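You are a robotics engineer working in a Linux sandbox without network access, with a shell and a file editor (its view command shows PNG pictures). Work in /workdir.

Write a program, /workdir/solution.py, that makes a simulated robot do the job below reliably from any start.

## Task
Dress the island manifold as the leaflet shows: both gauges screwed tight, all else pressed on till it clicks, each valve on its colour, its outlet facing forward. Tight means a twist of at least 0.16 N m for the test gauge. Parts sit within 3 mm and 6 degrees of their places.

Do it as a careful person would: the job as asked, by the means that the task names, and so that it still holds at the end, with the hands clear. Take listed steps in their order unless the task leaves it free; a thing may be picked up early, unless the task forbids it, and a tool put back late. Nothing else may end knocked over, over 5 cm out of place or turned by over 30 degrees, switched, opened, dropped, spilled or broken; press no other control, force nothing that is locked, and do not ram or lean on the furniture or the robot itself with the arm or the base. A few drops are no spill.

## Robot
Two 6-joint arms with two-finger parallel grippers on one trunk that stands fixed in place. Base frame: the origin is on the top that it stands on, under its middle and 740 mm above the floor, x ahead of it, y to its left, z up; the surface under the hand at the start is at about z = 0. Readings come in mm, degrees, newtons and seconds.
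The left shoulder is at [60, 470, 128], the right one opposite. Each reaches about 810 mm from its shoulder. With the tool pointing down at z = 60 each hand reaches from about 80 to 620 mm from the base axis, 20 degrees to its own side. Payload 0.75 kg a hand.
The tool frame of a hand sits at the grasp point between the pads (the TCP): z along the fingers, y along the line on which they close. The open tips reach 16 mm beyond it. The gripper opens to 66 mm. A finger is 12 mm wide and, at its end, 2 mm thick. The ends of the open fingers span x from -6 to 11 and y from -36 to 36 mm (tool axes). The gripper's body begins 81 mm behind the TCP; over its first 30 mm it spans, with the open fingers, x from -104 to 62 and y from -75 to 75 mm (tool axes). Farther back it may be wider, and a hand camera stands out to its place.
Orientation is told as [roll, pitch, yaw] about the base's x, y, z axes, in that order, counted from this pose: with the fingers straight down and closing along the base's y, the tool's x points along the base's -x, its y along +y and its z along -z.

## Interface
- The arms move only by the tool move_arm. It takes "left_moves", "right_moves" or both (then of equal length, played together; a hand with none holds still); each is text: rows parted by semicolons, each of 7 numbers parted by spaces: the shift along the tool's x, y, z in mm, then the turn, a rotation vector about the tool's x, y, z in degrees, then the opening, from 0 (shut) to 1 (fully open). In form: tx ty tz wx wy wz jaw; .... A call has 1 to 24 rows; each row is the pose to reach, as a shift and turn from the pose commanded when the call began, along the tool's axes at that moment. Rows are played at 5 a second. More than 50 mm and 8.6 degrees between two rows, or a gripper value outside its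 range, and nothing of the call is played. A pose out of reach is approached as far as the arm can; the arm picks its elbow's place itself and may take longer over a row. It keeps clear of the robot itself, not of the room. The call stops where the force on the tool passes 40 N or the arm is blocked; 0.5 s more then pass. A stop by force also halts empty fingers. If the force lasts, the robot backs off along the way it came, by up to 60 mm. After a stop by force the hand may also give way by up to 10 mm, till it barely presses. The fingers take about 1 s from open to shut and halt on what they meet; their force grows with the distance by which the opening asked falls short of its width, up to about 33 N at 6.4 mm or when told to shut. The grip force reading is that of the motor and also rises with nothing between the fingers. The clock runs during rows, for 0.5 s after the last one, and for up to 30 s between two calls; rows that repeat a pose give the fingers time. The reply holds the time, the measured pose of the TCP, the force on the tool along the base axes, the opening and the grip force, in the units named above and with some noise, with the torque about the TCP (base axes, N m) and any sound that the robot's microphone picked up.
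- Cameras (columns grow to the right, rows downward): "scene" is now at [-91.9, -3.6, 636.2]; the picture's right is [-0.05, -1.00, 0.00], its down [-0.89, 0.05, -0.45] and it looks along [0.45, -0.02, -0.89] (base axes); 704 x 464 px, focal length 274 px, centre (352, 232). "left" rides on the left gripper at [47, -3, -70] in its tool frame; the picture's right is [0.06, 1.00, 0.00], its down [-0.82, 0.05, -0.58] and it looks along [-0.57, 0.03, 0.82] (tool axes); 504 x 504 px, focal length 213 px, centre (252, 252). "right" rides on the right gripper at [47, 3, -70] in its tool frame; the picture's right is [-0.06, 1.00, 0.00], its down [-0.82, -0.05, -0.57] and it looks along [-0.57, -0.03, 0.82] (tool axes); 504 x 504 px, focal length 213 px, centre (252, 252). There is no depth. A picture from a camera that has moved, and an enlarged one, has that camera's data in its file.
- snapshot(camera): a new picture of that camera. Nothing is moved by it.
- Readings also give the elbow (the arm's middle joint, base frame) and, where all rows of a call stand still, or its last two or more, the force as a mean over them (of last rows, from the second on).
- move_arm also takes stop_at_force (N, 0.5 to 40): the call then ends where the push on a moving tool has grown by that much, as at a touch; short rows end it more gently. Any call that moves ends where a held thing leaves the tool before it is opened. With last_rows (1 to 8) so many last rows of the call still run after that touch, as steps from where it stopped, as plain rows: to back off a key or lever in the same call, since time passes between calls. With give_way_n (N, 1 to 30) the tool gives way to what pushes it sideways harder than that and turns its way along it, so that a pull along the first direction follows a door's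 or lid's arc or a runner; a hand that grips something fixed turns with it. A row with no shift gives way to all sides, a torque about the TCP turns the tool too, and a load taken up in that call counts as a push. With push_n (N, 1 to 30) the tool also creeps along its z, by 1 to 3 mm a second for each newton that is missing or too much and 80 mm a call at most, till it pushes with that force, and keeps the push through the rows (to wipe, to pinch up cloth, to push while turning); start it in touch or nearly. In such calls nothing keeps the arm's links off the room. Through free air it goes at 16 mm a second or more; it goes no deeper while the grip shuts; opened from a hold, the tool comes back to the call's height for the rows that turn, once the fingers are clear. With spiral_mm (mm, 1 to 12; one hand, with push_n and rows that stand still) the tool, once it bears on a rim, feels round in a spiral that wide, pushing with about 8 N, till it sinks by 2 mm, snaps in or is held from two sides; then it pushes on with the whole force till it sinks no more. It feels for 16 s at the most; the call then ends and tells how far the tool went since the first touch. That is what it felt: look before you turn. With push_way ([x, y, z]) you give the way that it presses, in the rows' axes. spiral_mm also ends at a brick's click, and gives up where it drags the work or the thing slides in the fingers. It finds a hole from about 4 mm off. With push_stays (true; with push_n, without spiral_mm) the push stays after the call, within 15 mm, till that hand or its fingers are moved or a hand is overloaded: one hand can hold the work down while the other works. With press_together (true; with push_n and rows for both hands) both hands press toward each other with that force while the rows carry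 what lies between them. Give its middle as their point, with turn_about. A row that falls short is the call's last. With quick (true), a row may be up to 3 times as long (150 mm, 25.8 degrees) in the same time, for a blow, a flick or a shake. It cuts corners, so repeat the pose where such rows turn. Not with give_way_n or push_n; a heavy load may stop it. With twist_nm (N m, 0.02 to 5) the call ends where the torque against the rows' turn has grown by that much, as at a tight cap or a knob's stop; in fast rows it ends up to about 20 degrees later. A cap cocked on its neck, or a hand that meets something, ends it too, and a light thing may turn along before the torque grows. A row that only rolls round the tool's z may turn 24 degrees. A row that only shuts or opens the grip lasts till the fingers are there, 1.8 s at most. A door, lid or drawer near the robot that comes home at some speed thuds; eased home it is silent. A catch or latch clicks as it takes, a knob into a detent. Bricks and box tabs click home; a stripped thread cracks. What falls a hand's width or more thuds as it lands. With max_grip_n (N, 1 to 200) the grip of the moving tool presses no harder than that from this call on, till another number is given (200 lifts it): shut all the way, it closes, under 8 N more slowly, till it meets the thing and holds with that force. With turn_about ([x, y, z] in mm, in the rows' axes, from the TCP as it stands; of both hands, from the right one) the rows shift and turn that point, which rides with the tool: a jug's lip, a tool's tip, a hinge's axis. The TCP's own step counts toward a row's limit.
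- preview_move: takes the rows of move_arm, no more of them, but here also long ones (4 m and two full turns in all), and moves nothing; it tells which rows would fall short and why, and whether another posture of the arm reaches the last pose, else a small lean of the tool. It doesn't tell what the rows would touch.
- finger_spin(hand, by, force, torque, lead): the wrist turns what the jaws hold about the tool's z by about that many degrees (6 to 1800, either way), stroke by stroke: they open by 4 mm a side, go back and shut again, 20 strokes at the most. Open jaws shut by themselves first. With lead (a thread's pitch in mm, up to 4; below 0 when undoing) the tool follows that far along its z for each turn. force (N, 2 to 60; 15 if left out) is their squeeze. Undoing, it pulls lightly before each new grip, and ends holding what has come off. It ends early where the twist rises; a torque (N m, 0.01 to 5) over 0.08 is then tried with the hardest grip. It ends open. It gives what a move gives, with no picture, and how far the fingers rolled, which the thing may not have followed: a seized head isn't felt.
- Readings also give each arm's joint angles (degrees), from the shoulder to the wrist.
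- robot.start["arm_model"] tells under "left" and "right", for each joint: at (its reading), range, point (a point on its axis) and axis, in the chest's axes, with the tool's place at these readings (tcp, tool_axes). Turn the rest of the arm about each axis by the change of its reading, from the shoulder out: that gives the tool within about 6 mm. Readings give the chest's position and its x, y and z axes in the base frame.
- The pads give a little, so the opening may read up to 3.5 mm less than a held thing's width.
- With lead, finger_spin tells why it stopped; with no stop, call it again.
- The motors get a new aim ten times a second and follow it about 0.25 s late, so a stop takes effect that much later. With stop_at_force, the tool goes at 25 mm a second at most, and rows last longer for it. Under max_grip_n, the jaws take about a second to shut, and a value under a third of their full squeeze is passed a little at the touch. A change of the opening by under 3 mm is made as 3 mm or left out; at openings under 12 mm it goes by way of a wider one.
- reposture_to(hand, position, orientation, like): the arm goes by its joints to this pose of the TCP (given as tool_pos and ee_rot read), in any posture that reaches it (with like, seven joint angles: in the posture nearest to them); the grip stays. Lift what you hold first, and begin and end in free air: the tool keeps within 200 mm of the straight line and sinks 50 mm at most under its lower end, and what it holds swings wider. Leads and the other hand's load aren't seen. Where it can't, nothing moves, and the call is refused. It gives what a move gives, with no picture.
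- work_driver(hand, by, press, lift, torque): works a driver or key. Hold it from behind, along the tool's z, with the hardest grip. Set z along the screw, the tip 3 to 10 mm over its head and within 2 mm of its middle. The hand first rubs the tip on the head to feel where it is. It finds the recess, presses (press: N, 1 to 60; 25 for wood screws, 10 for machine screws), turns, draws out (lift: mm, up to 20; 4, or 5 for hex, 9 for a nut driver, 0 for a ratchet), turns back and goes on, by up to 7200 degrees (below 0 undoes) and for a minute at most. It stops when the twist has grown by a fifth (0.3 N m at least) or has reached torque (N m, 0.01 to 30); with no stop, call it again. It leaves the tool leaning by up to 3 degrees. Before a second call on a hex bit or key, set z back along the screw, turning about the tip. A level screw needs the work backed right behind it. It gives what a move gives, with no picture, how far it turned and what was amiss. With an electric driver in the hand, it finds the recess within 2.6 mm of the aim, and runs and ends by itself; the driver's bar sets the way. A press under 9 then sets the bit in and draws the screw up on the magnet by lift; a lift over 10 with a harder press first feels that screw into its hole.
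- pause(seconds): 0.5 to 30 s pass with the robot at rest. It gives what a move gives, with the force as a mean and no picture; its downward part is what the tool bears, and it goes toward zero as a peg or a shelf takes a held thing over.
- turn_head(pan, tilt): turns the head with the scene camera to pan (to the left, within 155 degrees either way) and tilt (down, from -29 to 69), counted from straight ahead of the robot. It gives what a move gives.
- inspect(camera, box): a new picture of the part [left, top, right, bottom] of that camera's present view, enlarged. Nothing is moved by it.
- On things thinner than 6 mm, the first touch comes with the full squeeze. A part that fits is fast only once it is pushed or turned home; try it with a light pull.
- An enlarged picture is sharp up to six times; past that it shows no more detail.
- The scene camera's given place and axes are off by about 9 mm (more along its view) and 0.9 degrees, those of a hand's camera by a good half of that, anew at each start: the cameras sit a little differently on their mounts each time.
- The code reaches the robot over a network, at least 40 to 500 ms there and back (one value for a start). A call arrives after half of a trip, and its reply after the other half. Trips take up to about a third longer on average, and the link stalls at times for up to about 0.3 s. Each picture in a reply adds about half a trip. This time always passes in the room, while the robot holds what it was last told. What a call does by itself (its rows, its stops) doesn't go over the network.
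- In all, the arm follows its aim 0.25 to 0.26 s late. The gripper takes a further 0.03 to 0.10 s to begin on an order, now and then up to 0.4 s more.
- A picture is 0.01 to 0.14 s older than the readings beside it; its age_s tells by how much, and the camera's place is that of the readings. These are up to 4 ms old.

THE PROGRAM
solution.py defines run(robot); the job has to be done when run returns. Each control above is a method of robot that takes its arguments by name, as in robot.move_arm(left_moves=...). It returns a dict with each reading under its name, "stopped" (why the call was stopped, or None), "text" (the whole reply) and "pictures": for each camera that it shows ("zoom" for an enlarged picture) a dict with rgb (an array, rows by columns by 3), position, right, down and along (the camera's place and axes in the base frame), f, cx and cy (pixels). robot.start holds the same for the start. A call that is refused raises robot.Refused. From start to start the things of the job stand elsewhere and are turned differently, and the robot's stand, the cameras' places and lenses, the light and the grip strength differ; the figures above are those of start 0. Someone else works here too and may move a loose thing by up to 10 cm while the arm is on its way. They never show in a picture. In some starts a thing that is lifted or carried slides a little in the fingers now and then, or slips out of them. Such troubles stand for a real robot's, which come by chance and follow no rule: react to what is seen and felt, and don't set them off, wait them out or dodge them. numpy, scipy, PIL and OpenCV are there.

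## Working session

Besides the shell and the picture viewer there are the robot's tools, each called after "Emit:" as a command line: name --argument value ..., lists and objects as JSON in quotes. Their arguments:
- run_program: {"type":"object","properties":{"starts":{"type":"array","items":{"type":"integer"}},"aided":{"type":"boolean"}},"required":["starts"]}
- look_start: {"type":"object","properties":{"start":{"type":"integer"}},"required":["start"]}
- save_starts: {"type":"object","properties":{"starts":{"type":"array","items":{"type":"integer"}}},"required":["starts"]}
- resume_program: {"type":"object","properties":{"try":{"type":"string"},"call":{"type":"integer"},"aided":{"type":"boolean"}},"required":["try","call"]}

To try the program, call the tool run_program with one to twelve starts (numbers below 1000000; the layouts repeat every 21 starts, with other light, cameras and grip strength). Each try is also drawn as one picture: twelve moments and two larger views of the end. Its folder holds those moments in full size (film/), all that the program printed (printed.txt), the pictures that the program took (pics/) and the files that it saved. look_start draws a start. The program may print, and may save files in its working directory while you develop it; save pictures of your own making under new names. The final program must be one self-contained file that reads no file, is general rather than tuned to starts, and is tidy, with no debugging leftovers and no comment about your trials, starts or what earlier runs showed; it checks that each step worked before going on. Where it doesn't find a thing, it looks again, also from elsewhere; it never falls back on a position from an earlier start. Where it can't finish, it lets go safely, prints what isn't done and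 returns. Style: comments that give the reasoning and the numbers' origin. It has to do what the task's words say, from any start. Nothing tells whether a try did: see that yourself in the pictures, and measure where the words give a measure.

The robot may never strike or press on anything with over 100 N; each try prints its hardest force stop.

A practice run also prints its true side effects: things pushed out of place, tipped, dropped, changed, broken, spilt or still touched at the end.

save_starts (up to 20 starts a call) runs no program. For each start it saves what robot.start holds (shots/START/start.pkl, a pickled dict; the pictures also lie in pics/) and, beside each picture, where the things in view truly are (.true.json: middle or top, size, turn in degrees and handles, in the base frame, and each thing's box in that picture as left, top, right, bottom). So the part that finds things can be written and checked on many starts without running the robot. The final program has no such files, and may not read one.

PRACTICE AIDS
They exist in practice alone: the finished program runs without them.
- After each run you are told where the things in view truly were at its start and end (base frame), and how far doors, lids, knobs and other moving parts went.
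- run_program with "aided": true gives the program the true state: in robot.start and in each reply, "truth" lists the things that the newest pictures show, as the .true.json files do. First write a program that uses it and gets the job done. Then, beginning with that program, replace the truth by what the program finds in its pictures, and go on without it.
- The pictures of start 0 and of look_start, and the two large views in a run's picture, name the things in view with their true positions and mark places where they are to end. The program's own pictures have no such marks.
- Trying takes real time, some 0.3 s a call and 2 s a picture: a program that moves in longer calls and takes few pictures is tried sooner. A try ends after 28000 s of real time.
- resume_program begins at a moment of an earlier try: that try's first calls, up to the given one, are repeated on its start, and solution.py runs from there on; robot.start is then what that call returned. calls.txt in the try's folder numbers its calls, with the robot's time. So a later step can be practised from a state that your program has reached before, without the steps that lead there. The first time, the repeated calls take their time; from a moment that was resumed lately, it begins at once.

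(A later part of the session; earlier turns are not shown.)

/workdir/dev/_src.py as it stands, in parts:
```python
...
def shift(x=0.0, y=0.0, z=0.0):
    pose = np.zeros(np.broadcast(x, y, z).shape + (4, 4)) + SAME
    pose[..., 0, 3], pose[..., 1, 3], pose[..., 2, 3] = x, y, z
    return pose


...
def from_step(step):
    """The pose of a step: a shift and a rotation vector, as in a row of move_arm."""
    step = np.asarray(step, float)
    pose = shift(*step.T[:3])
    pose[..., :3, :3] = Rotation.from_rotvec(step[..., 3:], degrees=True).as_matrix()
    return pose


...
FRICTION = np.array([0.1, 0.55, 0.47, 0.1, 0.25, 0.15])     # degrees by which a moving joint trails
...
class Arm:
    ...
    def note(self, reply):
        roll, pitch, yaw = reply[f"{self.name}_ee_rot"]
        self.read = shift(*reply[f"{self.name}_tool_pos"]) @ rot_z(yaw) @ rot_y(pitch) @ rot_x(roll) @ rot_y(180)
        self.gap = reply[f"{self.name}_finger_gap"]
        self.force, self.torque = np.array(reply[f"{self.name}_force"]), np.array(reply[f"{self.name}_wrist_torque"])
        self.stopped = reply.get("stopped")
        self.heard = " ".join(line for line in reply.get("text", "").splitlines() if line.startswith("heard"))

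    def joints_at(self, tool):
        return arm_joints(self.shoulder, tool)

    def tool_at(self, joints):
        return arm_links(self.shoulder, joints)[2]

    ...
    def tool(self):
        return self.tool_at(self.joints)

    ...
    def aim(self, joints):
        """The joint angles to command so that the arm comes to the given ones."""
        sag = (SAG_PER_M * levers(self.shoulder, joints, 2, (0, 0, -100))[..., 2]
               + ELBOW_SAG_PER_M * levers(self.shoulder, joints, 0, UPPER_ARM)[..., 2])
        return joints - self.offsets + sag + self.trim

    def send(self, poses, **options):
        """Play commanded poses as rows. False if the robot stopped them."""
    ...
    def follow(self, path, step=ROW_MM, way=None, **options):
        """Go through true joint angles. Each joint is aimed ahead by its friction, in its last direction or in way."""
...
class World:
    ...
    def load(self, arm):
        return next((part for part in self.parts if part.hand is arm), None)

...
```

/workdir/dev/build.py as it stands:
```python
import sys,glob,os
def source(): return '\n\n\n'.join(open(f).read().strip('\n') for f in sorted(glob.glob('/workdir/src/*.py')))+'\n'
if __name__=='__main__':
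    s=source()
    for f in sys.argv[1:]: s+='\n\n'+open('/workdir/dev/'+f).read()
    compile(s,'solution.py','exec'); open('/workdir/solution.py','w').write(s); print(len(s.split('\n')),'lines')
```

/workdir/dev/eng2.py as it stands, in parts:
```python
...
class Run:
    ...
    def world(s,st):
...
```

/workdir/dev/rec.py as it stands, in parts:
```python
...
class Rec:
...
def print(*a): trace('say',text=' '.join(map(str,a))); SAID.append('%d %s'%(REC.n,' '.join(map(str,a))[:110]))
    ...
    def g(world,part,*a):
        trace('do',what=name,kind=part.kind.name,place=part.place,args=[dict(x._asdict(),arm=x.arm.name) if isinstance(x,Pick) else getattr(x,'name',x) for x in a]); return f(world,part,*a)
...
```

View /workdir/pics/a.png

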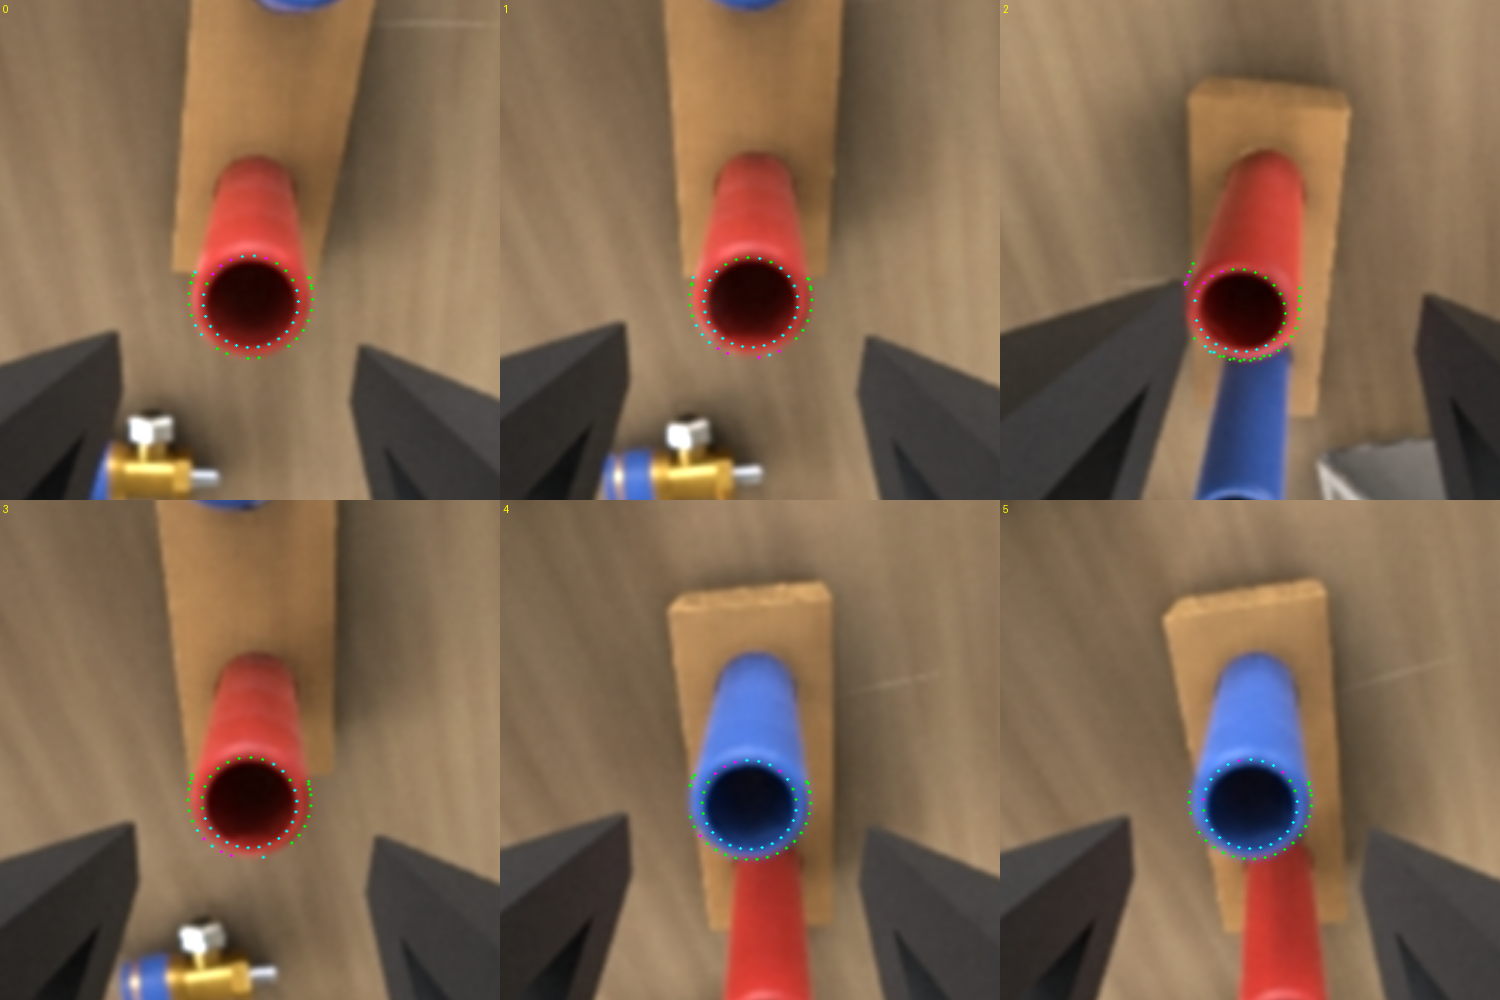

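```bash
cd /workdir/dev; python3 ana.py 021_start0 780 1330 | grep -v "sight" | sed -e 's/kind=[a-z ]* share/share/' -e 's/doubt=.*//' -e 's/stopped=None//' -e 's/before=.*//' | cut -c1-150
```

```text
780 locate kind=cap ev=0.74 shows=693.93 share=0.98 count=64 pose=[339.0, -288.7, 0.0] 
780 do what=take kind=cap place=[339.0, -288.7, 15.8]
782 locate kind=cap ev=0.75 shows=693.93 share=0.98 count=64 pose=[339.2, -288.5, 0.0] 
788 reached miss=[1.0, 0.1, 0.9, -0.0, 0.2, 0.4] force=[0.9, 0.5, 4.5]
789 locate kind=cap ev=0.74 shows=824.04 share=0.95 count=79 pose=[338.7, -289.1, 0.0] 
792 held share=0.97 count=61 grip=[1.4, 0.0, 20.0] 
792 do what=fit_part kind=cap place=[338.7, -289.1, 15.8]
796 held share=0.74 count=68 grip=[2.3, 0.3, 19.9] 
796 hover miss=[1.4, -1.9, 18.0, -1.0, 1.7, -0.0] count=0
803 held share=0.82 count=77 grip=[2.8, 0.5, 19.8] 
803 hover miss=[-0.7, -0.2, -1.3, -1.1, 1.0, 0.1] count=1
810 held share=0.88 count=84 grip=[2.7, 0.5, 19.9] 
810 hover miss=[-0.2, -1.7, -0.2, -0.2, -0.7, 0.1] count=2
817 held share=0.85 count=83 grip=[3.8, 1.1, 20.0] 
817 hover miss=[-1.0, 0.4, -1.4, -1.8, 2.7, -0.1] count=3
824 held share=0.78 count=75 grip=[3.7, 1.1, 20.1] 
824 hover miss=[1.4, 0.7, 2.4, -0.2, -0.5, -0.1] count=4
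829 held share=0.91 count=83 grip=[2.8, 0.4, 19.7] 
829 entered miss=[0.3, -0.2, -6.3, 2.5, -2.7, 0.0] force=[1.6, 1.7, 4.5]
830 press push=6 miss=[0.2, -0.7, 9.1] force=[-4.8, -6.4, 3.1] heard= 
831 press push=10 miss=[0.1, -0.6, 5.8] force=[-0.4, 0.0, 13.7] heard= 
832 press push=14 miss=[0.1, -0.7, 4.6] force=[-2.3, -1.3, 17.7] heard= 
833 press push=18 miss=[0.1, -0.7, 3.8] force=[1.0, 1.0, 23.3] heard= 
834 press push=22 miss=[0.4, -0.4, -2.3] force=[0.7, 1.7, 17.8] heard= 
835 press push=26 miss=[0.5, -0.5, -2.8] force=[4.1, 3.3, 20.5] heard= 
836 press push=30 miss=[0.4, -0.5, -4.5] force=[3.2, 3.0, 19.4] heard=heard: snap 
841 seated share=0.87 count=143 miss=[-0.1, 0.3, -0.6, -0.3, -0.1, -1.9] 
841 do what=take kind=arrester place=[270.8, 423.0, 12.5]
843 locate kind=arrester ev=0.66 shows=2240.64 share=0.76 count=151 pose=[237.1, 392.5, 14.1] 
845 reached miss=[-0.1, 1.2, -0.6, -0.0, -0.2, 0.0] force=[2.6, 1.6, 4.2]
846 locate kind=arrester ev=0.6 shows=2370.53 share=0.83 count=218 pose=[236.5, 391.9, 14.1] 
848 say text=back arrester: the left arm was stopped: stopped in row 5 (left hand): the held thing left the tool; the commanded pose is now the measur
850 do what=take kind=arrester place=[287.4, 401.9, 12.5]
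853 locate kind=arrester ev=0.69 shows=2240.64 share=0.72 count=142 pose=[255.9, 367.1, 14.1] 
856 reached miss=[0.0, 1.6, 0.1, -0.1, 0.1, 0.1] force=[2.1, 1.7, 3.6]
857 locate kind=arrester ev=0.51 shows=2370.53 share=0.79 count=206 pose=[255.1, 366.1, 14.1] 
860 held share=0.81 count=179 grip=[45.8, -0.4, 54.9] 
860 do what=fit_part kind=arrester place=[286.6, 400.3, 12.5]
866 held share=0.85 count=176 grip=[45.9, -0.4, 55.3] 
866 hover miss=[-0.0, 1.1, 16.3, -0.6, 0.1, -0.4] count=0
873 held share=0.87 count=180 grip=[45.9, -0.4, 55.3] 
873 hover miss=[2.0, -0.6, 0.8, -0.2, -0.1, -0.0] count=1
880 held share=0.86 count=176 grip=[46.0, -0.4, 55.3] 
880 hover miss=[-0.2, 1.6, -1.7, 0.2, 0.4, 0.0] count=2
887 held share=0.88 count=179 grip=[45.9, -0.4, 55.3] 
887 hover miss=[-0.5, -0.2, 0.5, 0.1, -0.1, -0.1] count=3
890 held share=0.87 count=178 grip=[45.9, -0.4, 55.3] 
890 entered miss=[-0.1, -1.4, -1.6, 0.0, -0.3, -0.5] force=[0.5, -1.1, 4.8]
893 held share=0.87 count=179 grip=[45.9, -0.4, 55.3] 
893 hover miss=[-0.2, -1.0, 2.4, 0.5, -0.2, -0.2] count=0
900 held share=0.86 count=177 grip=[45.9, -0.4, 55.3] 
900 hover miss=[-0.1, 0.3, -0.3, -0.1, 0.2, 0.0] count=1
903 held share=0.87 count=179 grip=[45.9, -0.4, 55.3] 
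903 entered miss=[-0.3, 0.4, -2.0, -0.2, 0.0, -0.4] force=[0.5, -1.9, 4.0]
906 held share=0.88 count=179 grip=[45.9, -0.5, 55.4] 
906 hover miss=[-0.1, 2.7, 3.4, 0.1, 0.0, -0.3] count=0
913 held share=0.89 count=182 grip=[45.9, -0.5, 55.4] 
913 hover miss=[0.4, 0.5, 0.7, -0.1, -0.0, -0.1] count=1
920 held share=0.87 count=179 grip=[45.9, -0.5, 55.4] 
920 hover miss=[-1.0, 0.5, -1.2, 0.1, 0.3, 0.0] count=2
927 held share=0.88 count=180 grip=[45.9, -0.5, 55.4] 
927 hover miss=[-0.1, 0.6, -0.8, 0.2, 0.2, 0.3] count=3
930 held share=0.88 count=179 grip=[45.9, -0.5, 55.4] 
930 entered miss=[-0.6, -0.5, -1.8, 0.1, -0.1, 0.1] force=[0.5, -1.3, 5.1]
933 held share=0.89 count=178 grip=[45.6, -0.6, 55.6] 
933 hover miss=[-0.2, 0.4, 2.9, 0.7, -0.6, 0.5] count=0
940 held share=0.88 count=178 grip=[45.6, -0.5, 55.6] 
940 hover miss=[2.2, 0.9, -1.5, 0.2, 0.1, -0.1] count=1
947 held share=0.88 count=179 grip=[45.7, -0.5, 55.6] 
947 hover miss=[-0.4, 0.7, -0.4, -0.0, 0.1, -0.0] count=2
954 held share=0.87 count=177 grip=[45.6, -0.5, 55.6] 
954 hover miss=[1.6, 0.2, 0.8, -0.1, 0.0, 0.1] count=3
961 held share=0.87 count=175 grip=[45.7, -0.5, 55.6] 
961 hover miss=[-1.0, -0.1, -0.9, -0.1, 0.1, -0.2] count=4
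969 held share=0.89 count=179 grip=[45.7, -0.5, 55.7] 
969 entered miss=[0.7, -0.9, -2.6, 0.1, -0.1, -0.2] force=[1.4, -1.2, 3.8]
970 press push=6 miss=[0.3, 0.3, 10.2] force=[1.1, 1.8, 1.9] heard= 
971 press push=10 miss=[-0.4, 0.8, 0.1] force=[2.9, -5.5, 6.7] heard= 
972 press push=14 miss=[-1.1, 0.1, -1.0] force=[1.7, -7.1, 14.0] heard= 
973 press push=18 miss=[-1.2, -0.2, -1.1] force=[2.3, -6.8, 17.7] heard= 
974 press push=22 miss=[0.9, 0.4, -1.7] force=[0.1, 3.5, 15.2] heard=heard: snap 
979 seated share=0.93 count=171 miss=[-0.0, 0.1, -0.4, -0.1, 1.1, -8.0] 
979 do what=take kind=arrester place=[450.9, -198.7, 12.5]
981 locate kind=arrester ev=0.59 shows=1591.18 share=0.9 count=130 pose=[461.7, -153.6, 14.1] 
987 reached miss=[-0.9, -0.6, 0.2, -0.1, -0.0, 0.0] force=[-7.4, -4.2, 3.9]
988 locate kind=arrester ev=0.41 shows=1006.66 share=0.83 count=118 pose=[461.7, -153.5, 14.1] 
991 held share=0.85 count=116 grip=[-22.1, -0.3, 33.5] 
991 do what=fit_part kind=arrester place=[450.1, -198.5, 12.5]
998 held share=0.94 count=158 grip=[-23.9, 0.5, 32.3] 
998 hover miss=[-0.6, 1.0, 12.8, -1.7, 4.4, 0.3] count=0
1005 held share=0.88 count=137 grip=[-23.9, 0.3, 32.4] 
1005 hover miss=[-0.7, 0.3, 1.2, 0.4, 0.1, -0.3] count=1
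1012 held share=0.92 count=143 grip=[-23.9, 0.3, 32.4] 
1012 hover miss=[-0.1, 1.5, -0.9, -0.4, -0.1, 0.2] count=2
1019 held share=0.89 count=146 grip=[-23.8, 0.4, 32.4] 
1019 hover miss=[0.5, 0.3, 1.1, 0.2, 0.1, -0.1] count=3
1022 held share=0.9 count=138 grip=[-23.9, 0.7, 32.4] 
1022 entered miss=[0.8, -0.2, -2.9, -0.4, -0.0, 0.0] force=[-2.0, 2.3, 6.9]
1023 press push=6 miss=[0.3, -0.7, 8.9] force=[0.1, 3.2, 4.1] heard= 
1024 press push=10 miss=[0.2, -0.8, 0.1] force=[0.5, 2.4, 7.3] heard= 
1025 press push=14 miss=[0.3, -0.5, -0.1] force=[-1.9, -4.7, 12.7] heard= 
1026 press push=18 miss=[0.4, -0.4, -0.1] force=[-0.4, 0.1, 16.0] heard= 
1027 press push=22 miss=[0.4, -0.3, -0.2] force=[-1.5, -1.3, 20.4] heard= 
1028 press push=26 miss=[0.4, -0.3, -0.2] force=[-2.1, 2.8, 23.3] heard= 
1029 press push=30 miss=[0.5, -0.3, -0.4] force=[-1.3, 1.2, 28.1] heard= 
1030 press push=34 miss=[0.3, -0.6, -2.0] force=[-0.5, 1.6, 26.9] heard=heard: snap 
1035 seated share=0.89 count=192 miss=[-0.3, 0.0, -0.8, 0.1, 0.5, 0.1] 
1035 do what=take kind=red valve place=[199.3, 137.6, 12.5]
1041 locate kind=red valve ev=0.76 shows=1664.8 share=0.9 count=211 pose=[180.2, 111.6, 14.1] 
1044 reached miss=[-0.2, 0.9, -0.4, -0.0, 0.1, 0.2] force=[-0.4, -2.1, 4.3]
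1045 locate kind=red valve ev=0.76 shows=1664.8 share=0.89 count=288 pose=[179.8, 112.2, 14.1] 
1048 held share=0.83 count=245 grip=[-7.6, 0.1, 0.2] 
1048 do what=hand_over kind=red valve place=[198.2, 138.1, 12.5]
1051 held share=0.79 count=221 grip=[-7.9, 0.1, 1.2] 
1053 over share=0.79 count=53 miss=[0.0, -1.2, -1.9, -0.7, -1.6, 0.2] 
1059 over share=0.87 count=88 miss=[1.3, -0.4, -2.2, -0.4, -1.3, 0.7] 
1070 held share=0.76 count=98 grip=[-5.2, 2.1, 48.0] 
1070 do what=fit_part kind=red valve place=[198.2, 138.1, 12.5]
1075 held share=0.82 count=97 grip=[-5.3, 1.2, 48.3] 
1075 hover miss=[-1.2, 1.5, 9.7, 0.1, -1.2, 0.1] count=0
1080 held share=0.68 count=78 grip=[-5.4, 0.8, 48.2] 
1080 hover miss=[-0.4, 0.3, -0.2, -0.5, -0.2, 0.4] count=1
1087 held share=0.76 count=89 grip=[-5.4, 0.9, 48.3] 
1087 hover miss=[0.1, -1.1, -1.3, -0.1, 0.3, -0.1] count=2
1094 held share=0.75 count=88 grip=[-5.6, 1.1, 48.3] 
1094 hover miss=[0.6, 1.9, -3.8, 0.4, -0.5, -0.5] count=3
1101 held share=0.78 count=88 grip=[-5.5, 1.0, 48.1] 
1101 hover miss=[-0.5, -0.3, -2.1, -0.3, -0.1, 0.2] count=4
1104 held share=0.76 count=84 grip=[-5.5, 0.5, 48.1] 
1104 entered miss=[-1.2, -1.9, -0.2, -1.2, 0.0, 0.7] force=[1.6, 4.1, 4.4]
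1107 held share=0.81 count=93 grip=[-5.4, 0.8, 48.0] 
1107 hover miss=[-1.2, -1.3, 7.3, -0.7, 0.0, 0.0] count=0
1114 held share=0.76 count=93 grip=[-5.5, 0.8, 48.0] 
1114 hover miss=[0.3, 0.5, -0.4, 0.1, -0.2, -0.1] count=1
1121 held share=0.78 count=94 grip=[-5.2, 0.6, 47.9] 
1121 hover miss=[0.3, -0.1, 2.3, -0.4, 0.5, 0.4] count=2
1124 held share=0.86 count=95 grip=[-5.5, 0.5, 47.8] 
1124 entered miss=[-0.2, 0.3, -3.5, -0.8, 0.2, 0.6] force=[3.5, 6.8, 4.7]
1125 press push=6 miss=[-0.6, -0.8, 12.5] force=[-7.1, -11.7, 0.2] heard= 
1126 press push=10 miss=[-0.6, -0.8, 8.4] force=[-2.6, -3.4, 6.6] heard= 
1127 press push=14 miss=[-0.1, -0.7, 4.4] force=[3.6, 5.6, 13.8] heard= 
1128 press push=18 miss=[0.4, -0.6, 3.5] force=[0.2, 1.7, 16.6] heard= 
1129 press push=22 miss=[0.7, -1.2, 3.0] force=[-2.3, -1.8, 18.0] heard= 
1130 press push=26 miss=[0.5, -1.1, 1.1] force=[-3.3, -6.2, 17.8] heard= 
1131 press push=30 miss=[0.4, -1.0, -0.6] force=[3.0, 7.5, 24.1] heard= 
1132 press push=34 miss=[0.3, -0.8, -4.3] force=[-2.2, -2.1, 19.5] heard=heard: snap 
1137 seated share=0.76 count=81 miss=[0.2, -0.1, -2.5, -0.7, -0.1, -0.9] 
1137 do what=take kind=yellow valve place=[200.1, 315.7, 12.5]
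1139 locate kind=yellow valve ev=0.91 shows=1448.59 share=0.69 count=121 pose=[173.1, 296.7, 14.1] 
1145 reached miss=[0.8, 1.8, -1.1, 0.1, 0.1, 0.2] force=[-0.2, -2.3, 4.4]
1146 locate kind=yellow valve ev=0.76 shows=1426.97 share=0.62 count=125 pose=[173.2, 296.6, 14.1] 
1149 held share=0.55 count=95 grip=[14.7, -0.6, 4.4] 
1149 do what=hand_over kind=yellow valve place=[199.3, 314.8, 12.5]
1151 held share=0.42 count=70 grip=[14.4, -0.6, 5.1] 
1154 over share=0.8 count=92 miss=[-3.2, 1.7, -1.2, -0.1, 1.7, -8.1] 
1160 over share=0.67 count=83 miss=[-0.7, 0.2, 0.8, -0.0, 1.2, 2.2] 
1169 held share=0.75 count=97 grip=[3.0, -0.5, 51.3] 
1169 do what=fit_part kind=yellow valve place=[199.3, 314.8, 12.5]
1173 held share=0.74 count=236 grip=[3.7, -1.3, 51.1] 
1173 hover miss=[-1.0, 1.0, 12.6, 1.5, -0.2, -1.2] count=0
1180 held share=0.7 count=216 grip=[4.5, -1.3, 51.4] 
1180 hover miss=[0.9, -0.4, 1.5, 0.6, -1.1, 0.4] count=1
1187 held share=0.68 count=215 grip=[4.5, -1.4, 51.5] 
1187 hover miss=[-1.4, 0.4, -0.6, 0.0, -0.3, 0.2] count=2
1194 held share=0.69 count=203 grip=[4.8, -0.2, 54.5] 
1194 hover miss=[0.2, -2.3, -3.5, -1.8, 0.2, -1.8] count=3
1201 held share=0.71 count=211 grip=[4.7, -0.3, 54.7] 
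1201 hover miss=[-0.8, -0.7, -1.7, -0.1, 0.3, 0.1] count=4
1209 held share=0.72 count=209 grip=[4.6, -0.3, 54.7] 
1209 entered miss=[-0.4, 0.1, -1.1, -0.2, 0.4, 0.2] force=[4.1, 3.1, 5.2]
1212 held share=0.79 count=235 grip=[4.4, -0.3, 54.5] 
1212 hover miss=[-0.6, -0.2, 7.6, -0.1, 0.3, -0.0] count=0
1219 held share=0.7 count=205 grip=[4.9, -0.1, 54.6] 
1219 hover miss=[-0.7, -1.1, 3.7, -0.2, -0.2, -0.0] count=1
1226 held share=0.73 count=214 grip=[4.7, -0.2, 54.9] 
1226 hover miss=[-0.8, 1.0, 0.7, 0.2, 0.3, 0.3] count=2
1233 held share=0.71 count=214 grip=[4.8, -0.2, 54.5] 
1233 hover miss=[-1.1, -0.4, 1.6, -0.2, 0.0, 0.1] count=3
1240 held share=0.75 count=217 grip=[4.7, -0.4, 54.7] 
1240 hover miss=[0.4, -1.2, -1.7, 0.1, -0.1, -0.1] count=4
1248 held share=0.73 count=213 grip=[4.8, -0.3, 54.6] 
1248 entered miss=[0.5, -0.2, -1.3, -0.2, 0.1, 0.4] force=[1.8, 2.4, 7.0]
1251 held share=0.75 count=237 grip=[4.8, -0.2, 54.4] 
1251 hover miss=[-2.7, -1.6, 9.3, -0.1, 0.0, 0.2] count=0
1258 held share=0.68 count=200 grip=[4.7, -0.2, 54.6] 
1258 hover miss=[-1.4, -0.0, 1.3, -0.1, 0.3, -0.1] count=1
1265 held share=0.68 count=197 grip=[4.7, -0.3, 56.1] 
1265 hover miss=[-1.3, 0.6, -0.3, 0.1, 0.3, 0.2] count=2
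1272 held share=0.7 count=206 grip=[4.8, -0.2, 54.6] 
1272 hover miss=[1.0, -0.0, 0.1, 0.1, 0.3, 0.4] count=3
1279 held share=0.71 count=210 grip=[4.9, -0.3, 54.7] 
1279 hover miss=[-0.0, 0.1, 1.2, -0.4, -0.2, -0.2] count=4
1282 held share=0.75 count=214 grip=[4.6, -0.2, 55.2] 
1282 entered miss=[0.7, 0.3, -5.0, -0.3, -0.4, -0.6] force=[2.0, 2.5, 4.9]
1283 press push=6 miss=[-0.4, -0.5, 12.5] force=[1.0, 1.4, 9.9] heard= 
1284 press push=10 miss=[-0.8, 0.1, 7.3] force=[1.6, 2.9, 13.4] heard= 
1285 press push=14 miss=[-0.8, -0.3, 6.5] force=[0.6, 2.5, 20.3] heard= 
1286 press push=18 miss=[-0.5, -0.3, 4.9] force=[-7.0, -7.3, 16.0] heard= 
1287 press push=22 miss=[-0.4, 0.2, 1.2] force=[-2.2, -1.6, 19.8] heard= 
1288 press push=26 miss=[-0.4, -0.0, 0.0] force=[-0.8, 0.5, 25.0] heard=heard: snap 
1293 seated share=0.8 count=259 miss=[0.7, 0.2, 0.7, 0.8, -0.7, 0.3] 
1293 do what=take kind=blue valve place=[563.5, 460.4, 12.5]
1295 locate kind=blue valve ev=0.67 shows=1643.18 share=0.76 count=184 pose=[593.4, 454.4, 14.1] 
1299 reached miss=[0.7, 0.2, -0.8, 0.2, -0.3, -0.0] force=[2.5, 0.9, 4.0]
1300 locate kind=blue valve ev=0.64 shows=1643.18 share=0.8 count=229 pose=[593.4, 454.7, 14.1] 
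1303 held share=0.81 count=210 grip=[-11.2, -0.4, 10.4] 
1303 do what=hand_over kind=blue valve place=[562.1, 460.4, 12.5]
1307 held share=0.7 count=185 grip=[-10.9, -0.2, 10.1] 
1310 over share=0.68 count=54 miss=[2.2, -3.8, -3.0, -1.3, -1.9, -0.7] 
1316 over share=0.93 count=102 miss=[1.9, -2.4, -3.4, -1.0, -2.2, 1.8] 
1328 held share=0.65 count=70 grip=[-8.5, 0.3, 49.1] 
1328 do what=fit_part kind=blue valve place=[562.1, 460.4, 12.5]
```

```bash
cd /workdir/dev; export OMP_NUM_THREADS=1 OPENBLAS_NUM_THREADS=1; cat > t21.py <<'EOF'
from eng2 import *
R=Run(sys.argv[1]); n0,n1=map(int,sys.argv[2:4])
v=[t for t in R.views if t['n']<=n0][-1]; w=R.world(v['state'])
cmd={a.name:a.command for a in w.arms}
np.set_printoptions(precision=2,floatmode='fixed',sign=' ')
for e in R.L[v['n']:n1]:
    if e['name']!='move_arm':
        if e['name']!='inspect': print(e['n'],e['name'])
        continue
    nm='left' if 'left_moves' in e['args'] else 'right'; a=w.arms[nm=='right']
    rows=np.array([[float(x) for x in r.split()] for r in e['args'][nm+'_moves'].split(';')])
    P=cmd[nm]@from_step(rows[:,:6]); cmd[nm]=P[-1]; a.note(e)
    q=a.joints_at(P); r=a.joints_at(a.read)
    print(e['n'],e['stack'][-2][:6],len(rows),'cmd',q[-1],'c-r',q[-1]-r,'last',q[-1]-q[max(-4,-len(q))],'xyz',a.tool[:3,3])
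EOF
python3 t21.py 021_start0 1212 1247
```

```text
1213 settle 5 cmd [51.67 25.26 67.25 -0.05 84.34 18.19] c-r [-0.04 -1.33  0.24  0.17 -0.45 -0.43] last [-0.45  1.35  1.19  0.45 -0.75 -0.55] xyz [363.85 -79.34 150.43]
1214 settle 5 cmd [51.58 25.18 68.10 -0.14 83.75 18.06] c-r [-0.10 -1.42  0.04  0.24 -0.46 -0.06] last [-0.45  1.35  1.19  0.45 -0.75 -0.55] xyz [363.17 -81.34 144.82]
1215 settle 5 cmd [51.52 25.09 67.91 -0.07 83.74 18.43] c-r [-0.10 -1.43 -0.22  0.22 -0.13 -0.21] last [-0.45  1.35  1.19  0.45 -0.75 -0.55] xyz [363.97 -80.83 145.13]
1216 settle 5 cmd [51.52 25.08 67.64 -0.09 84.07 18.28] c-r [-0.15 -1.41 -0.25  0.27 -0.19 -0.42] last [-0.45  1.35  1.19  0.45 -0.75 -0.55] xyz [363.46 -81.04 146.63]
1217 settle 5 cmd [51.47 25.10 67.61 -0.04 84.01 18.07] c-r [-0.14 -1.42  0.49  0.30 -0.67 -0.17] last [-0.45  1.35  1.19  0.45 -0.75 -0.55] xyz [364.76 -80.14 150.43]
1218 snapshot
1220 settle 5 cmd [51.65 24.85 68.72 -0.66 83.15 18.52] c-r [-0.11 -1.60 -0.37  0.08 -0.08 -0.13] last [-0.45  1.35  1.19 -0.45 -0.75  0.55] xyz [363.17 -82.23 140.71]
1221 settle 6 cmd [51.68 24.67 67.85 -0.67 83.74 18.25] c-r [ 0.01 -1.50 -0.29 -0.18 -0.10  0.24] last [-0.45  1.35  1.19 -0.45 -0.75  0.55] xyz [364.07 -81.03 148.04]
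1222 settle 5 cmd [51.80 24.77 67.93 -0.93 83.72 18.62] c-r [-0.15 -1.44 -0.29 -0.10 -0.32 -0.01] last [-0.45  1.35  1.19 -0.45 -0.75  0.55] xyz [362.45 -81.04 147.22]
1223 settle 5 cmd [51.64 24.83 67.93 -0.85 83.51 18.37] c-r [-0.06 -1.47  0.28 -0.06 -0.49  0.00] last [-0.45  1.35  1.19 -0.45 -0.75  0.55] xyz [365.56 -80.43 149.63]
1224 settle 5 cmd [51.74 24.81 68.50 -0.81 83.33 18.39] c-r [ 0.05 -1.44  0.40 -0.06 -0.67  0.13] last [-0.45  1.35  1.19 -0.45 -0.75  0.55] xyz [364.47 -81.83 147.62]
1225 snapshot
1227 settle 5 cmd [51.75 24.92 68.48 -0.33 83.28 18.28] c-r [ 0.04 -1.35  0.24  0.06 -0.44 -0.26] last [-0.45  1.35  1.19  0.45 -0.75 -0.55] xyz [363.56 -80.54 146.74]
1228 settle 5 cmd [51.75 25.01 68.31 -0.42 83.51 18.19] c-r [-0.11 -1.29  0.03  0.22 -0.32 -0.42] last [-0.45  1.35  1.19  0.45 -0.75 -0.55] xyz [362.96 -80.74 146.13]
1229 settle 5 cmd [51.60 25.07 68.10 -0.25 83.63 18.03] c-r [-0.18 -1.32  0.10  0.20 -0.34 -0.58] last [-0.45  1.35  1.19  0.45 -0.75 -0.55] xyz [363.36 -80.24 146.93]
1230 settle 5 cmd [51.53 25.04 68.18 -0.27 83.62 17.87] c-r [-0.23 -1.45 -0.02  0.39 -0.33 -0.45] last [-0.45  1.35  1.19  0.45 -0.75 -0.55] xyz [363.66 -81.34 145.02]
1231 settle 5 cmd [51.47 24.91 68.06 -0.08 83.62 18.00] c-r [-0.06 -1.50  0.32  0.29 -0.46 -0.17] last [-0.45  1.35  1.19  0.45 -0.75 -0.55] xyz [365.17 -80.83 148.14]
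1232 snapshot
1234 settle 5 cmd [51.63 24.90 68.44 -0.43 83.43 18.53] c-r [ 0.00 -1.53 -0.32  0.21 -0.12  0.04] last [-0.45  1.35  1.19 -0.45 -0.75  0.55] xyz [363.98 -82.63 142.62]
1235 settle 6 cmd [51.70 24.87 67.79 -0.31 83.78 18.43] c-r [-0.11 -1.41 -0.30 -0.06 -0.15  0.01] last [-0.45  1.35  1.19 -0.45 -0.75  0.55] xyz [362.45 -79.84 147.44]
1236 settle 5 cmd [51.58 24.99 67.81 -0.58 83.75 18.40] c-r [-0.01 -1.27 -0.26 -0.16 -0.04 -0.02] last [-0.45  1.35  1.19 -0.45 -0.75  0.55] xyz [364.67 -80.93 147.64]
1237 settle 5 cmd [51.68 25.13 67.85 -0.68 83.85 18.37] c-r [-0.03 -1.51  0.00  0.01 -0.20  0.10] last [-0.45  1.35  1.19 -0.45 -0.75  0.55] xyz [364.76 -80.83 145.52]
1238 settle 5 cmd [51.66 24.89 68.12 -0.51 83.70 18.50] c-r [-0.12 -1.77  0.20 -0.13 -0.28  0.18] last [-0.45  1.35  1.19 -0.45 -0.75  0.55] xyz [363.35 -79.74 145.13]
1239 snapshot
1241 settle 5 cmd [51.57 24.59 68.30 -0.41 83.66 17.97] c-r [-0.06 -1.73  0.22  0.31 -0.39 -0.24] last [-0.45  1.35  1.19  0.45 -0.75 -0.55] xyz [364.67 -82.03 147.12]
1242 settle 5 cmd [51.63 24.63 68.32 -0.17 83.55 17.85] c-r [-0.19 -1.60 -0.21  0.33 -0.18 -0.52] last [-0.45  1.35  1.19  0.45 -0.75 -0.55] xyz [362.46 -81.14 145.53]
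1243 settle 5 cmd [51.51 24.76 67.88 -0.15 83.76 17.57] c-r [ 0.05 -1.43  0.20  0.02 -0.53 -0.19] last [-0.45  1.35  1.19  0.45 -0.75 -0.55] xyz [364.78 -81.33 150.35]
1244 settle 5 cmd [51.74 24.93 68.29 -0.46 83.41 17.89] c-r [ 0.01 -1.19 -0.12  0.22 -0.28 -0.11] last [-0.45  1.35  1.19  0.45 -0.75 -0.55] xyz [363.87 -81.53 147.03]
1245 settle 5 cmd [51.71 25.17 67.97 -0.26 83.66 17.98] c-r [ 0.04 -0.96 -0.50  0.04 -0.16 -0.01] last [-0.45  1.35  1.19  0.45 -0.75 -0.55] xyz [362.87 -81.64 146.74]
1246 advanc 4 cmd [51.71 25.34 69.28 -0.26 82.18 17.98] c-r [ 0.08 -0.92 -0.22  0.01 -0.25  0.02] last [ 0.00  0.11  0.88  0.00 -0.99 -0.00] xyz [363.48 -81.13 140.24]
1247 snapshot
```

```bash
cd /workdir/dev; cat > x1.py <<'EOF'
def _run(robot):
    w=World(robot); a=w.arms[1]
    q=np.array([51.6,26.3,68,0,84,18.]); a.follow(a.joints_at(shift(z=40)@a.tool_at(q)))
    way=np.array([-1,1,1,1,-1,-1.]); there=a.aim(q)+FRICTION*way; back=a.aim(q)-(FRICTION+.25)*way
    out=[]
    def go(name,shares):
        a.send(a.tool_at(np.array([back+s*(there-back) for s in shares]))); out.append((name,a.joints_at(a.command)-a.joints,a.tool[:3,3]))
    a.follow(q)
    for name,sh in dict(A=[0,0,.5,1,1],B=[0,0,*np.linspace(0,1,7)[1:],1],C=[0,0,*np.linspace(0,1,15)[1:],1],D=[0,0,.5,.75,.87,.93,.97,1,1],E=[-1,-1,0,.5,1,1],F=[0,0,0,0,0,.5,1,1,1,1,1]).items():
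        for i in range(7): go(name,sh)
        a.note(robot.pause(seconds=1)); out.append((name+'p',a.joints_at(a.command)-a.joints,a.tool[:3,3]))
    go('b',[0,0])
    for s in [*np.arange(.2,1.6,.1),*np.arange(1.5,0,-.1)]: go('c%.1f'%s,[s])
    pickle.dump(out,open('out.pkl','wb'))
EOF
python3 build.py rec.py x1.py
```

```text
2233 lines
```

Emit:
run_program --starts '[0,5]'

```text
start 0: the program ran to its end; ended at 140 s after 80 calls; force stops 0; side effects: none; picture: runs/022_start0/film.png
truly, at the start (base frame, mm): red banded valve middle [196.0, 140.0, 12.0], turned 121.0 degrees; red handwheel middle [361.0, -358.0, 10.0], turned 97.0 degrees; yellow banded valve middle [199.0, 319.0, 12.0], turned 101.0 degrees; red handwheel middle [200.0, -312.0, 10.0], turned -168.0 degrees; blue banded valve middle [565.0, 450.0, 12.0], turned -124.0 degrees; blue handwheel middle [435.0, -336.0, 10.0], turned 113.0 degrees; green banded valve middle [335.0, 238.0, 12.0], turned -119.0 degrees; blue handwheel middle [235.0, -384.0, 10.0], turned 101.0 degrees; white banded valve middle [448.0, 151.0, 12.0], turned 79.0 degrees; blue handwheel middle [123.0, -93.0, 10.0], turned 165.0 degrees; test gauge middle [496.0, -447.0, 25.0], turned -107.0 degrees; water hammer arrester middle [275.0, 421.0, 13.0], turned 43.0 degrees; red supply pipe middle [507.0, 348.0, 61.0], turned -105.0 degrees; test gauge middle [301.0, -214.0, 25.0], turned -82.0 degrees; water hammer arrester middle [450.0, -202.0, 13.0], turned -105.0 degrees; blue supply pipe middle [493.0, 294.0, 61.0], turned -105.0 degrees
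truly, at the end (base frame, mm): red banded valve middle [196.0, 140.0, 12.0], turned 121.0 degrees; red handwheel middle [361.0, -358.0, 10.0], turned 97.0 degrees; yellow banded valve middle [199.0, 319.0, 12.0], turned 101.0 degrees; red handwheel middle [200.0, -312.0, 10.0], turned -168.0 degrees; blue banded valve middle [565.0, 450.0, 12.0], turned -124.0 degrees; blue handwheel middle [435.0, -336.0, 10.0], turned 113.0 degrees; green banded valve middle [335.0, 238.0, 12.0], turned -119.0 degrees; blue handwheel middle [235.0, -384.0, 10.0], turned 101.0 degrees; white banded valve middle [448.0, 151.0, 12.0], turned 79.0 degrees; blue handwheel middle [123.0, -93.0, 10.0], turned 165.0 degrees; test gauge middle [496.0, -447.0, 25.0], turned -107.0 degrees; water hammer arrester middle [275.0, 421.0, 13.0], turned 43.0 degrees; red supply pipe middle [507.0, 348.0, 61.0], turned -105.0 degrees; test gauge middle [301.0, -214.0, 25.0], turned -82.0 degrees; water hammer arrester middle [450.0, -202.0, 13.0], turned -105.0 degrees; blue supply pipe middle [493.0, 294.0, 61.0], turned -105.0 degrees

calls 80 pics 0 sim 140 cpu 2 real 91

start 5: the program ran to its end; ended at 147 s after 80 calls; force stops 0; side effects: none; picture: runs/022_start5/film.png
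truly, at the start (base frame, mm): red banded valve middle [326.0, 421.0, 12.0], turned 144.0 degrees; red handwheel middle [330.0, -271.0, 10.0], turned 33.0 degrees; yellow banded valve middle [176.0, 241.0, 12.0], turned 86.0 degrees; red handwheel middle [203.0, -133.0, 10.0], turned -136.0 degrees; blue banded valve middle [193.0, 464.0, 12.0], turned -71.0 degrees; blue handwheel middle [263.0, -266.0, 10.0], turned -101.0 degrees; green banded valve middle [80.0, 259.0, 12.0], turned -41.0 degrees; blue handwheel middle [432.0, -425.0, 10.0], turned 85.0 degrees; white banded valve middle [100.0, 85.0, 12.0], turned -106.0 degrees; blue handwheel middle [448.0, -212.0, 10.0], turned -108.0 degrees; test gauge middle [189.0, 51.0, 25.0], turned 93.0 degrees; water hammer arrester middle [522.0, 356.0, 13.0], turned -105.0 degrees; red supply pipe middle [408.0, 292.0, 61.0], turned -101.0 degrees; test gauge middle [246.0, -448.0, 25.0], turned 158.0 degrees; water hammer arrester middle [97.0, -335.0, 13.0], turned -24.0 degrees; blue supply pipe middle [397.0, 237.0, 61.0], turned -101.0 degrees
truly, at the end (base frame, mm): red banded valve middle [326.0, 421.0, 12.0], turned 144.0 degrees; red handwheel middle [330.0, -271.0, 10.0], turned 33.0 degrees; yellow banded valve middle [176.0, 241.0, 12.0], turned 86.0 degrees; red handwheel middle [203.0, -133.0, 10.0], turned -136.0 degrees; blue banded valve middle [193.0, 464.0, 12.0], turned -71.0 degrees; blue handwheel middle [263.0, -266.0, 10.0], turned -101.0 degrees; green banded valve middle [80.0, 259.0, 12.0], turned -41.0 degrees; blue handwheel middle [432.0, -425.0, 10.0], turned 85.0 degrees; white banded valve middle [100.0, 85.0, 12.0], turned -106.0 degrees; blue handwheel middle [448.0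, -212.0, 10.0], turned -108.0 degrees; test gauge middle [189.0, 51.0, 25.0], turned 93.0 degrees; water hammer arrester middle [522.0, 356.0, 13.0], turned -105.0 degrees; red supply pipe middle [408.0, 292.0, 61.0], turned -101.0 degrees; test gauge middle [246.0, -448.0, 25.0], turned 158.0 degrees; water hammer arrester middle [97.0, -335.0, 13.0], turned -24.0 degrees; blue supply pipe middle [397.0, 237.0, 61.0], turned -101.0 degrees

calls 80 pics 0 sim 147 cpu 3 real 97
```

```bash
cd /workdir/dev; python3 - <<'EOF'
import pickle,numpy as np,collections
np.set_printoptions(precision=2,floatmode='fixed',sign=' ',suppress=True,linewidth=150)
for s in (0,5):
    o=pickle.load(open(f'/workdir/runs/022_start{s}/out.pkl','rb')); g=collections.defaultdict(list)
    for n,e,p in o: g[n].append(np.r_[e,p])
    for n in 'ABCDEF':
        v=np.array(g[n]); print(n,'mean',v.mean(0)[:6],'std',v.std(0),'drift',np.abs(g[n+'p'][0]-v[-1])[6:].max().round(2))
    if s==0:
        for n,e,p in o:
            if n[0] in 'bc': print(n,e,p)
EOF
```

```text
A mean [-0.14  0.39  0.08  0.07  0.05 -0.19] std [ 0.08  0.03  0.17  0.11  0.17  0.23  0.30  0.45  0.94] drift 0.8
B mean [-0.14  0.44  0.24  0.05 -0.07 -0.23] std [ 0.05  0.08  0.07  0.08  0.07  0.14  0.21  0.28  0.74] drift 0.3
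C mean [-0.11  0.46 -0.03 -0.04  0.12 -0.06] std [ 0.06  0.04  0.16  0.08  0.13  0.08  0.29  0.57  0.74] drift 0.3
D mean [-0.12  0.44 -0.03  0.07  0.16 -0.27] std [ 0.08  0.04  0.10  0.10  0.09  0.07  0.38  0.40  0.74] drift 0.4
E mean [-0.09  0.74 -0.07 -0.02  0.09 -0.21] std [ 0.11  0.17  0.29  0.07  0.21  0.13  0.67  0.63  0.86] drift 0.7
F mean [-0.14  0.44  0.19  0.07 -0.11 -0.22] std [ 0.05  0.14  0.19  0.04  0.17  0.11  0.45  0.35  1.49] drift 0.5
b [ 0.22 -0.66 -1.05 -0.15  0.42 -0.13] [365.10 -84.30 159.90]
c0.2 [ 0.15 -0.43 -0.71 -0.10  0.43 -0.20] [365.80 -83.60 160.10]
c0.3 [ 0.10 -0.19 -0.75 -0.03  0.50 -0.07] [365.70 -83.70 160.20]
c0.4 [ 0.05 -0.04 -0.63  0.00  0.42  0.07] [365.60 -83.70 160.30]
c0.5 [-0.01  0.14 -0.66 -0.02  0.25  0.01] [364.80 -84.20 159.90]
c0.6 [-0.04  0.21 -0.44 -0.06  0.17 -0.12] [364.90 -83.80 159.90]
c0.7 [-0.10  0.41 -0.42  0.02  0.23 -0.20] [364.90 -83.70 159.90]
c0.8 [-0.06  0.49 -0.28  0.09  0.28 -0.17] [365.90 -83.80 159.60]
c0.9 [-0.06  0.58 -0.22  0.03  0.34 -0.17] [366.10 -83.60 158.90]
c1.0 [ 0.03  0.44 -0.09 -0.05  0.15 -0.08] [366.50 -84.20 156.60]
c1.1 [-0.02  0.57 -0.00 -0.01  0.11 -0.14] [366.50 -84.20 156.40]
c1.2 [ 0.02  0.47  0.25 -0.22  0.01 -0.08] [366.70 -83.70 155.10]
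c1.3 [-0.01  0.62  0.27 -0.18  0.02 -0.13] [366.70 -83.80 154.70]
c1.4 [-0.05  0.77 -0.06 -0.13  0.37 -0.17] [366.60 -84.00 152.50]
c1.5 [-0.11  0.45  0.08 -0.05  0.21 -0.25] [366.60 -84.10 148.60]
c1.5 [-0.09  0.37  0.18 -0.08  0.08 -0.23] [366.60 -84.10 148.50]
c1.4 [-0.03  0.26 -0.01 -0.16  0.11 -0.15] [366.40 -84.50 148.30]
c1.3 [ 0.04  0.13 -0.08 -0.23  0.04 -0.08] [366.20 -84.80 148.60]
c1.2 [ 0.10 -0.03 -0.16 -0.19  0.06  0.08] [366.60 -85.10 148.60]
c1.1 [ 0.11 -0.14 -0.30 -0.17  0.01  0.10] [366.20 -85.50 148.70]
c1.0 [ 0.16 -0.27 -0.39 -0.21  0.05  0.15] [366.20 -85.50 148.90]
c0.9 [ 0.11 -0.40 -0.47 -0.03  0.12  0.09] [366.30 -85.40 149.10]
c0.8 [ 0.17 -0.54 -0.40 -0.08  0.00  0.16] [366.40 -85.40 150.10]
c0.7 [ 0.20 -0.70 -0.34 -0.09  0.02  0.20] [366.70 -85.00 150.80]
c0.6 [ 0.28 -0.82 -0.42 -0.23  0.08  0.29] [366.70 -84.90 151.10]
c0.5 [ 0.23 -0.86 -0.46 -0.17 -0.05  0.15] [366.10 -85.00 152.30]
c0.4 [ 0.27 -0.99 -0.23 -0.28 -0.20  0.20] [366.20 -84.40 154.20]
c0.3 [ 0.01 -1.02 -0.22  0.10 -0.08 -0.08] [365.70 -83.20 155.80]
c0.2 [ 0.11 -0.98 -0.46 -0.08  0.20  0.04] [365.80 -83.10 156.70]
c0.1 [ 0.12 -1.13 -0.12 -0.12 -0.18  0.07] [365.70 -82.80 159.00]
A mean [-0.05  0.48  0.20 -0.19 -0.05 -0.12] std [ 0.06  0.06  0.39  0.03  0.24  0.06  0.62  0.81  1.80] drift 0.5
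B mean [-0.08  0.49 -0.15 -0.09  0.18 -0.08] std [ 0.07  0.05  0.24  0.05  0.17  0.07  0.53  0.55  1.31] drift 0.2
C mean [-0.07  0.63 -0.22 -0.18  0.13 -0.08] std [ 0.06  0.07  0.13  0.04  0.15  0.08  0.47  0.49  0.60] drift 0.3
D mean [-0.05  0.52 -0.10 -0.12  0.06 -0.12] std [ 0.04  0.04  0.16  0.11  0.15  0.08  0.30  0.30  0.62] drift 0.3
E mean [-0.06  0.68  0.08 -0.11  0.02 -0.13] std [ 0.09  0.28  0.25  0.14  0.20  0.15  0.49  0.67  1.56] drift 1.1
F mean [ 0.06  0.55 -0.01 -0.14 -0.17 -0.03] std [ 0.08  0.10  0.36  0.14  0.25  0.07  0.60  0.81  1.27] drift 0.2
```

```bash
cd /workdir/dev; cat > x1.py <<'EOF'
def _run(robot):
    w=World(robot); a=w.arms[1]
    q=np.array([51.6,26.3,68,0,84,18.]); a.follow(a.joints_at(shift(z=40)@a.tool_at(q)))
    way=np.array([-1,1,1,1,-1,-1.]); there=a.aim(q)+FRICTION*way; back=a.aim(q)-(FRICTION+.25)*way
    out=[]
    def note(name): out.append((name,a.joints_at(a.command)-a.joints,a.tool[:3,3],a.force,a.torque,robot.t))
    def go(name,shares):
        a.send(a.tool_at(np.array([back+s*(there-back) for s in shares]))); note(name)
    a.follow(q)
    go('D',[0,0,.5,.75,.87,.93,.97,1,1])
    for i in range(12): a.note(robot.pause(seconds=.5)); note('pause')
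    for i in range(12): go('same',[1])
    go('mid',[.6])
    for i in range(8): go('same',[.6])
    for i in range(4): a.note(robot.pause(seconds=5)); note('pause5')
    pickle.dump(out,open('out.pkl','wb'))
EOF
python3 build.py rec.py x1.py
```

```text
2235 lines
```

Emit:
run_program --starts '[5]'

```text
start 5: the program ran to its end; ended at 60 s after 40 calls; force stops 0; side effects: none; picture: runs/023_start5/film.png
truly, at the start (base frame, mm): red banded valve middle [326.0, 421.0, 12.0], turned 144.0 degrees; red handwheel middle [330.0, -271.0, 10.0], turned 33.0 degrees; yellow banded valve middle [176.0, 241.0, 12.0], turned 86.0 degrees; red handwheel middle [203.0, -133.0, 10.0], turned -136.0 degrees; blue banded valve middle [193.0, 464.0, 12.0], turned -71.0 degrees; blue handwheel middle [263.0, -266.0, 10.0], turned -101.0 degrees; green banded valve middle [80.0, 259.0, 12.0], turned -41.0 degrees; blue handwheel middle [432.0, -425.0, 10.0], turned 85.0 degrees; white banded valve middle [100.0, 85.0, 12.0], turned -106.0 degrees; blue handwheel middle [448.0, -212.0, 10.0], turned -108.0 degrees; test gauge middle [189.0, 51.0, 25.0], turned 93.0 degrees; water hammer arrester middle [522.0, 356.0, 13.0], turned -105.0 degrees; red supply pipe middle [408.0, 292.0, 61.0], turned -101.0 degrees; test gauge middle [246.0, -448.0, 25.0], turned 158.0 degrees; water hammer arrester middle [97.0, -335.0, 13.0], turned -24.0 degrees; blue supply pipe middle [397.0, 237.0, 61.0], turned -101.0 degrees
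truly, at the end (base frame, mm): red banded valve middle [326.0, 421.0, 12.0], turned 144.0 degrees; red handwheel middle [330.0, -271.0, 10.0], turned 33.0 degrees; yellow banded valve middle [176.0, 241.0, 12.0], turned 86.0 degrees; red handwheel middle [203.0, -133.0, 10.0], turned -136.0 degrees; blue banded valve middle [193.0, 464.0, 12.0], turned -71.0 degrees; blue handwheel middle [263.0, -266.0, 10.0], turned -101.0 degrees; green banded valve middle [80.0, 259.0, 12.0], turned -41.0 degrees; blue handwheel middle [432.0, -425.0, 10.0], turned 85.0 degrees; white banded valve middle [100.0, 85.0, 12.0], turned -106.0 degrees; blue handwheel middle [448.0, -212.0, 10.0], turned -108.0 degrees; test gauge middle [189.0, 51.0, 25.0], turned 93.0 degrees; water hammer arrester middle [522.0, 356.0, 13.0], turned -105.0 degrees; red supply pipe middle [408.0, 292.0, 61.0], turned -101.0 degrees; test gauge middle [246.0, -448.0, 25.0], turned 158.0 degrees; water hammer arrester middle [97.0, -335.0, 13.0], turned -24.0 degrees; blue supply pipe middle [397.0, 237.0, 61.0], turned -101.0 degrees

calls 40 pics 0 sim 60 cpu 3 real 36
```

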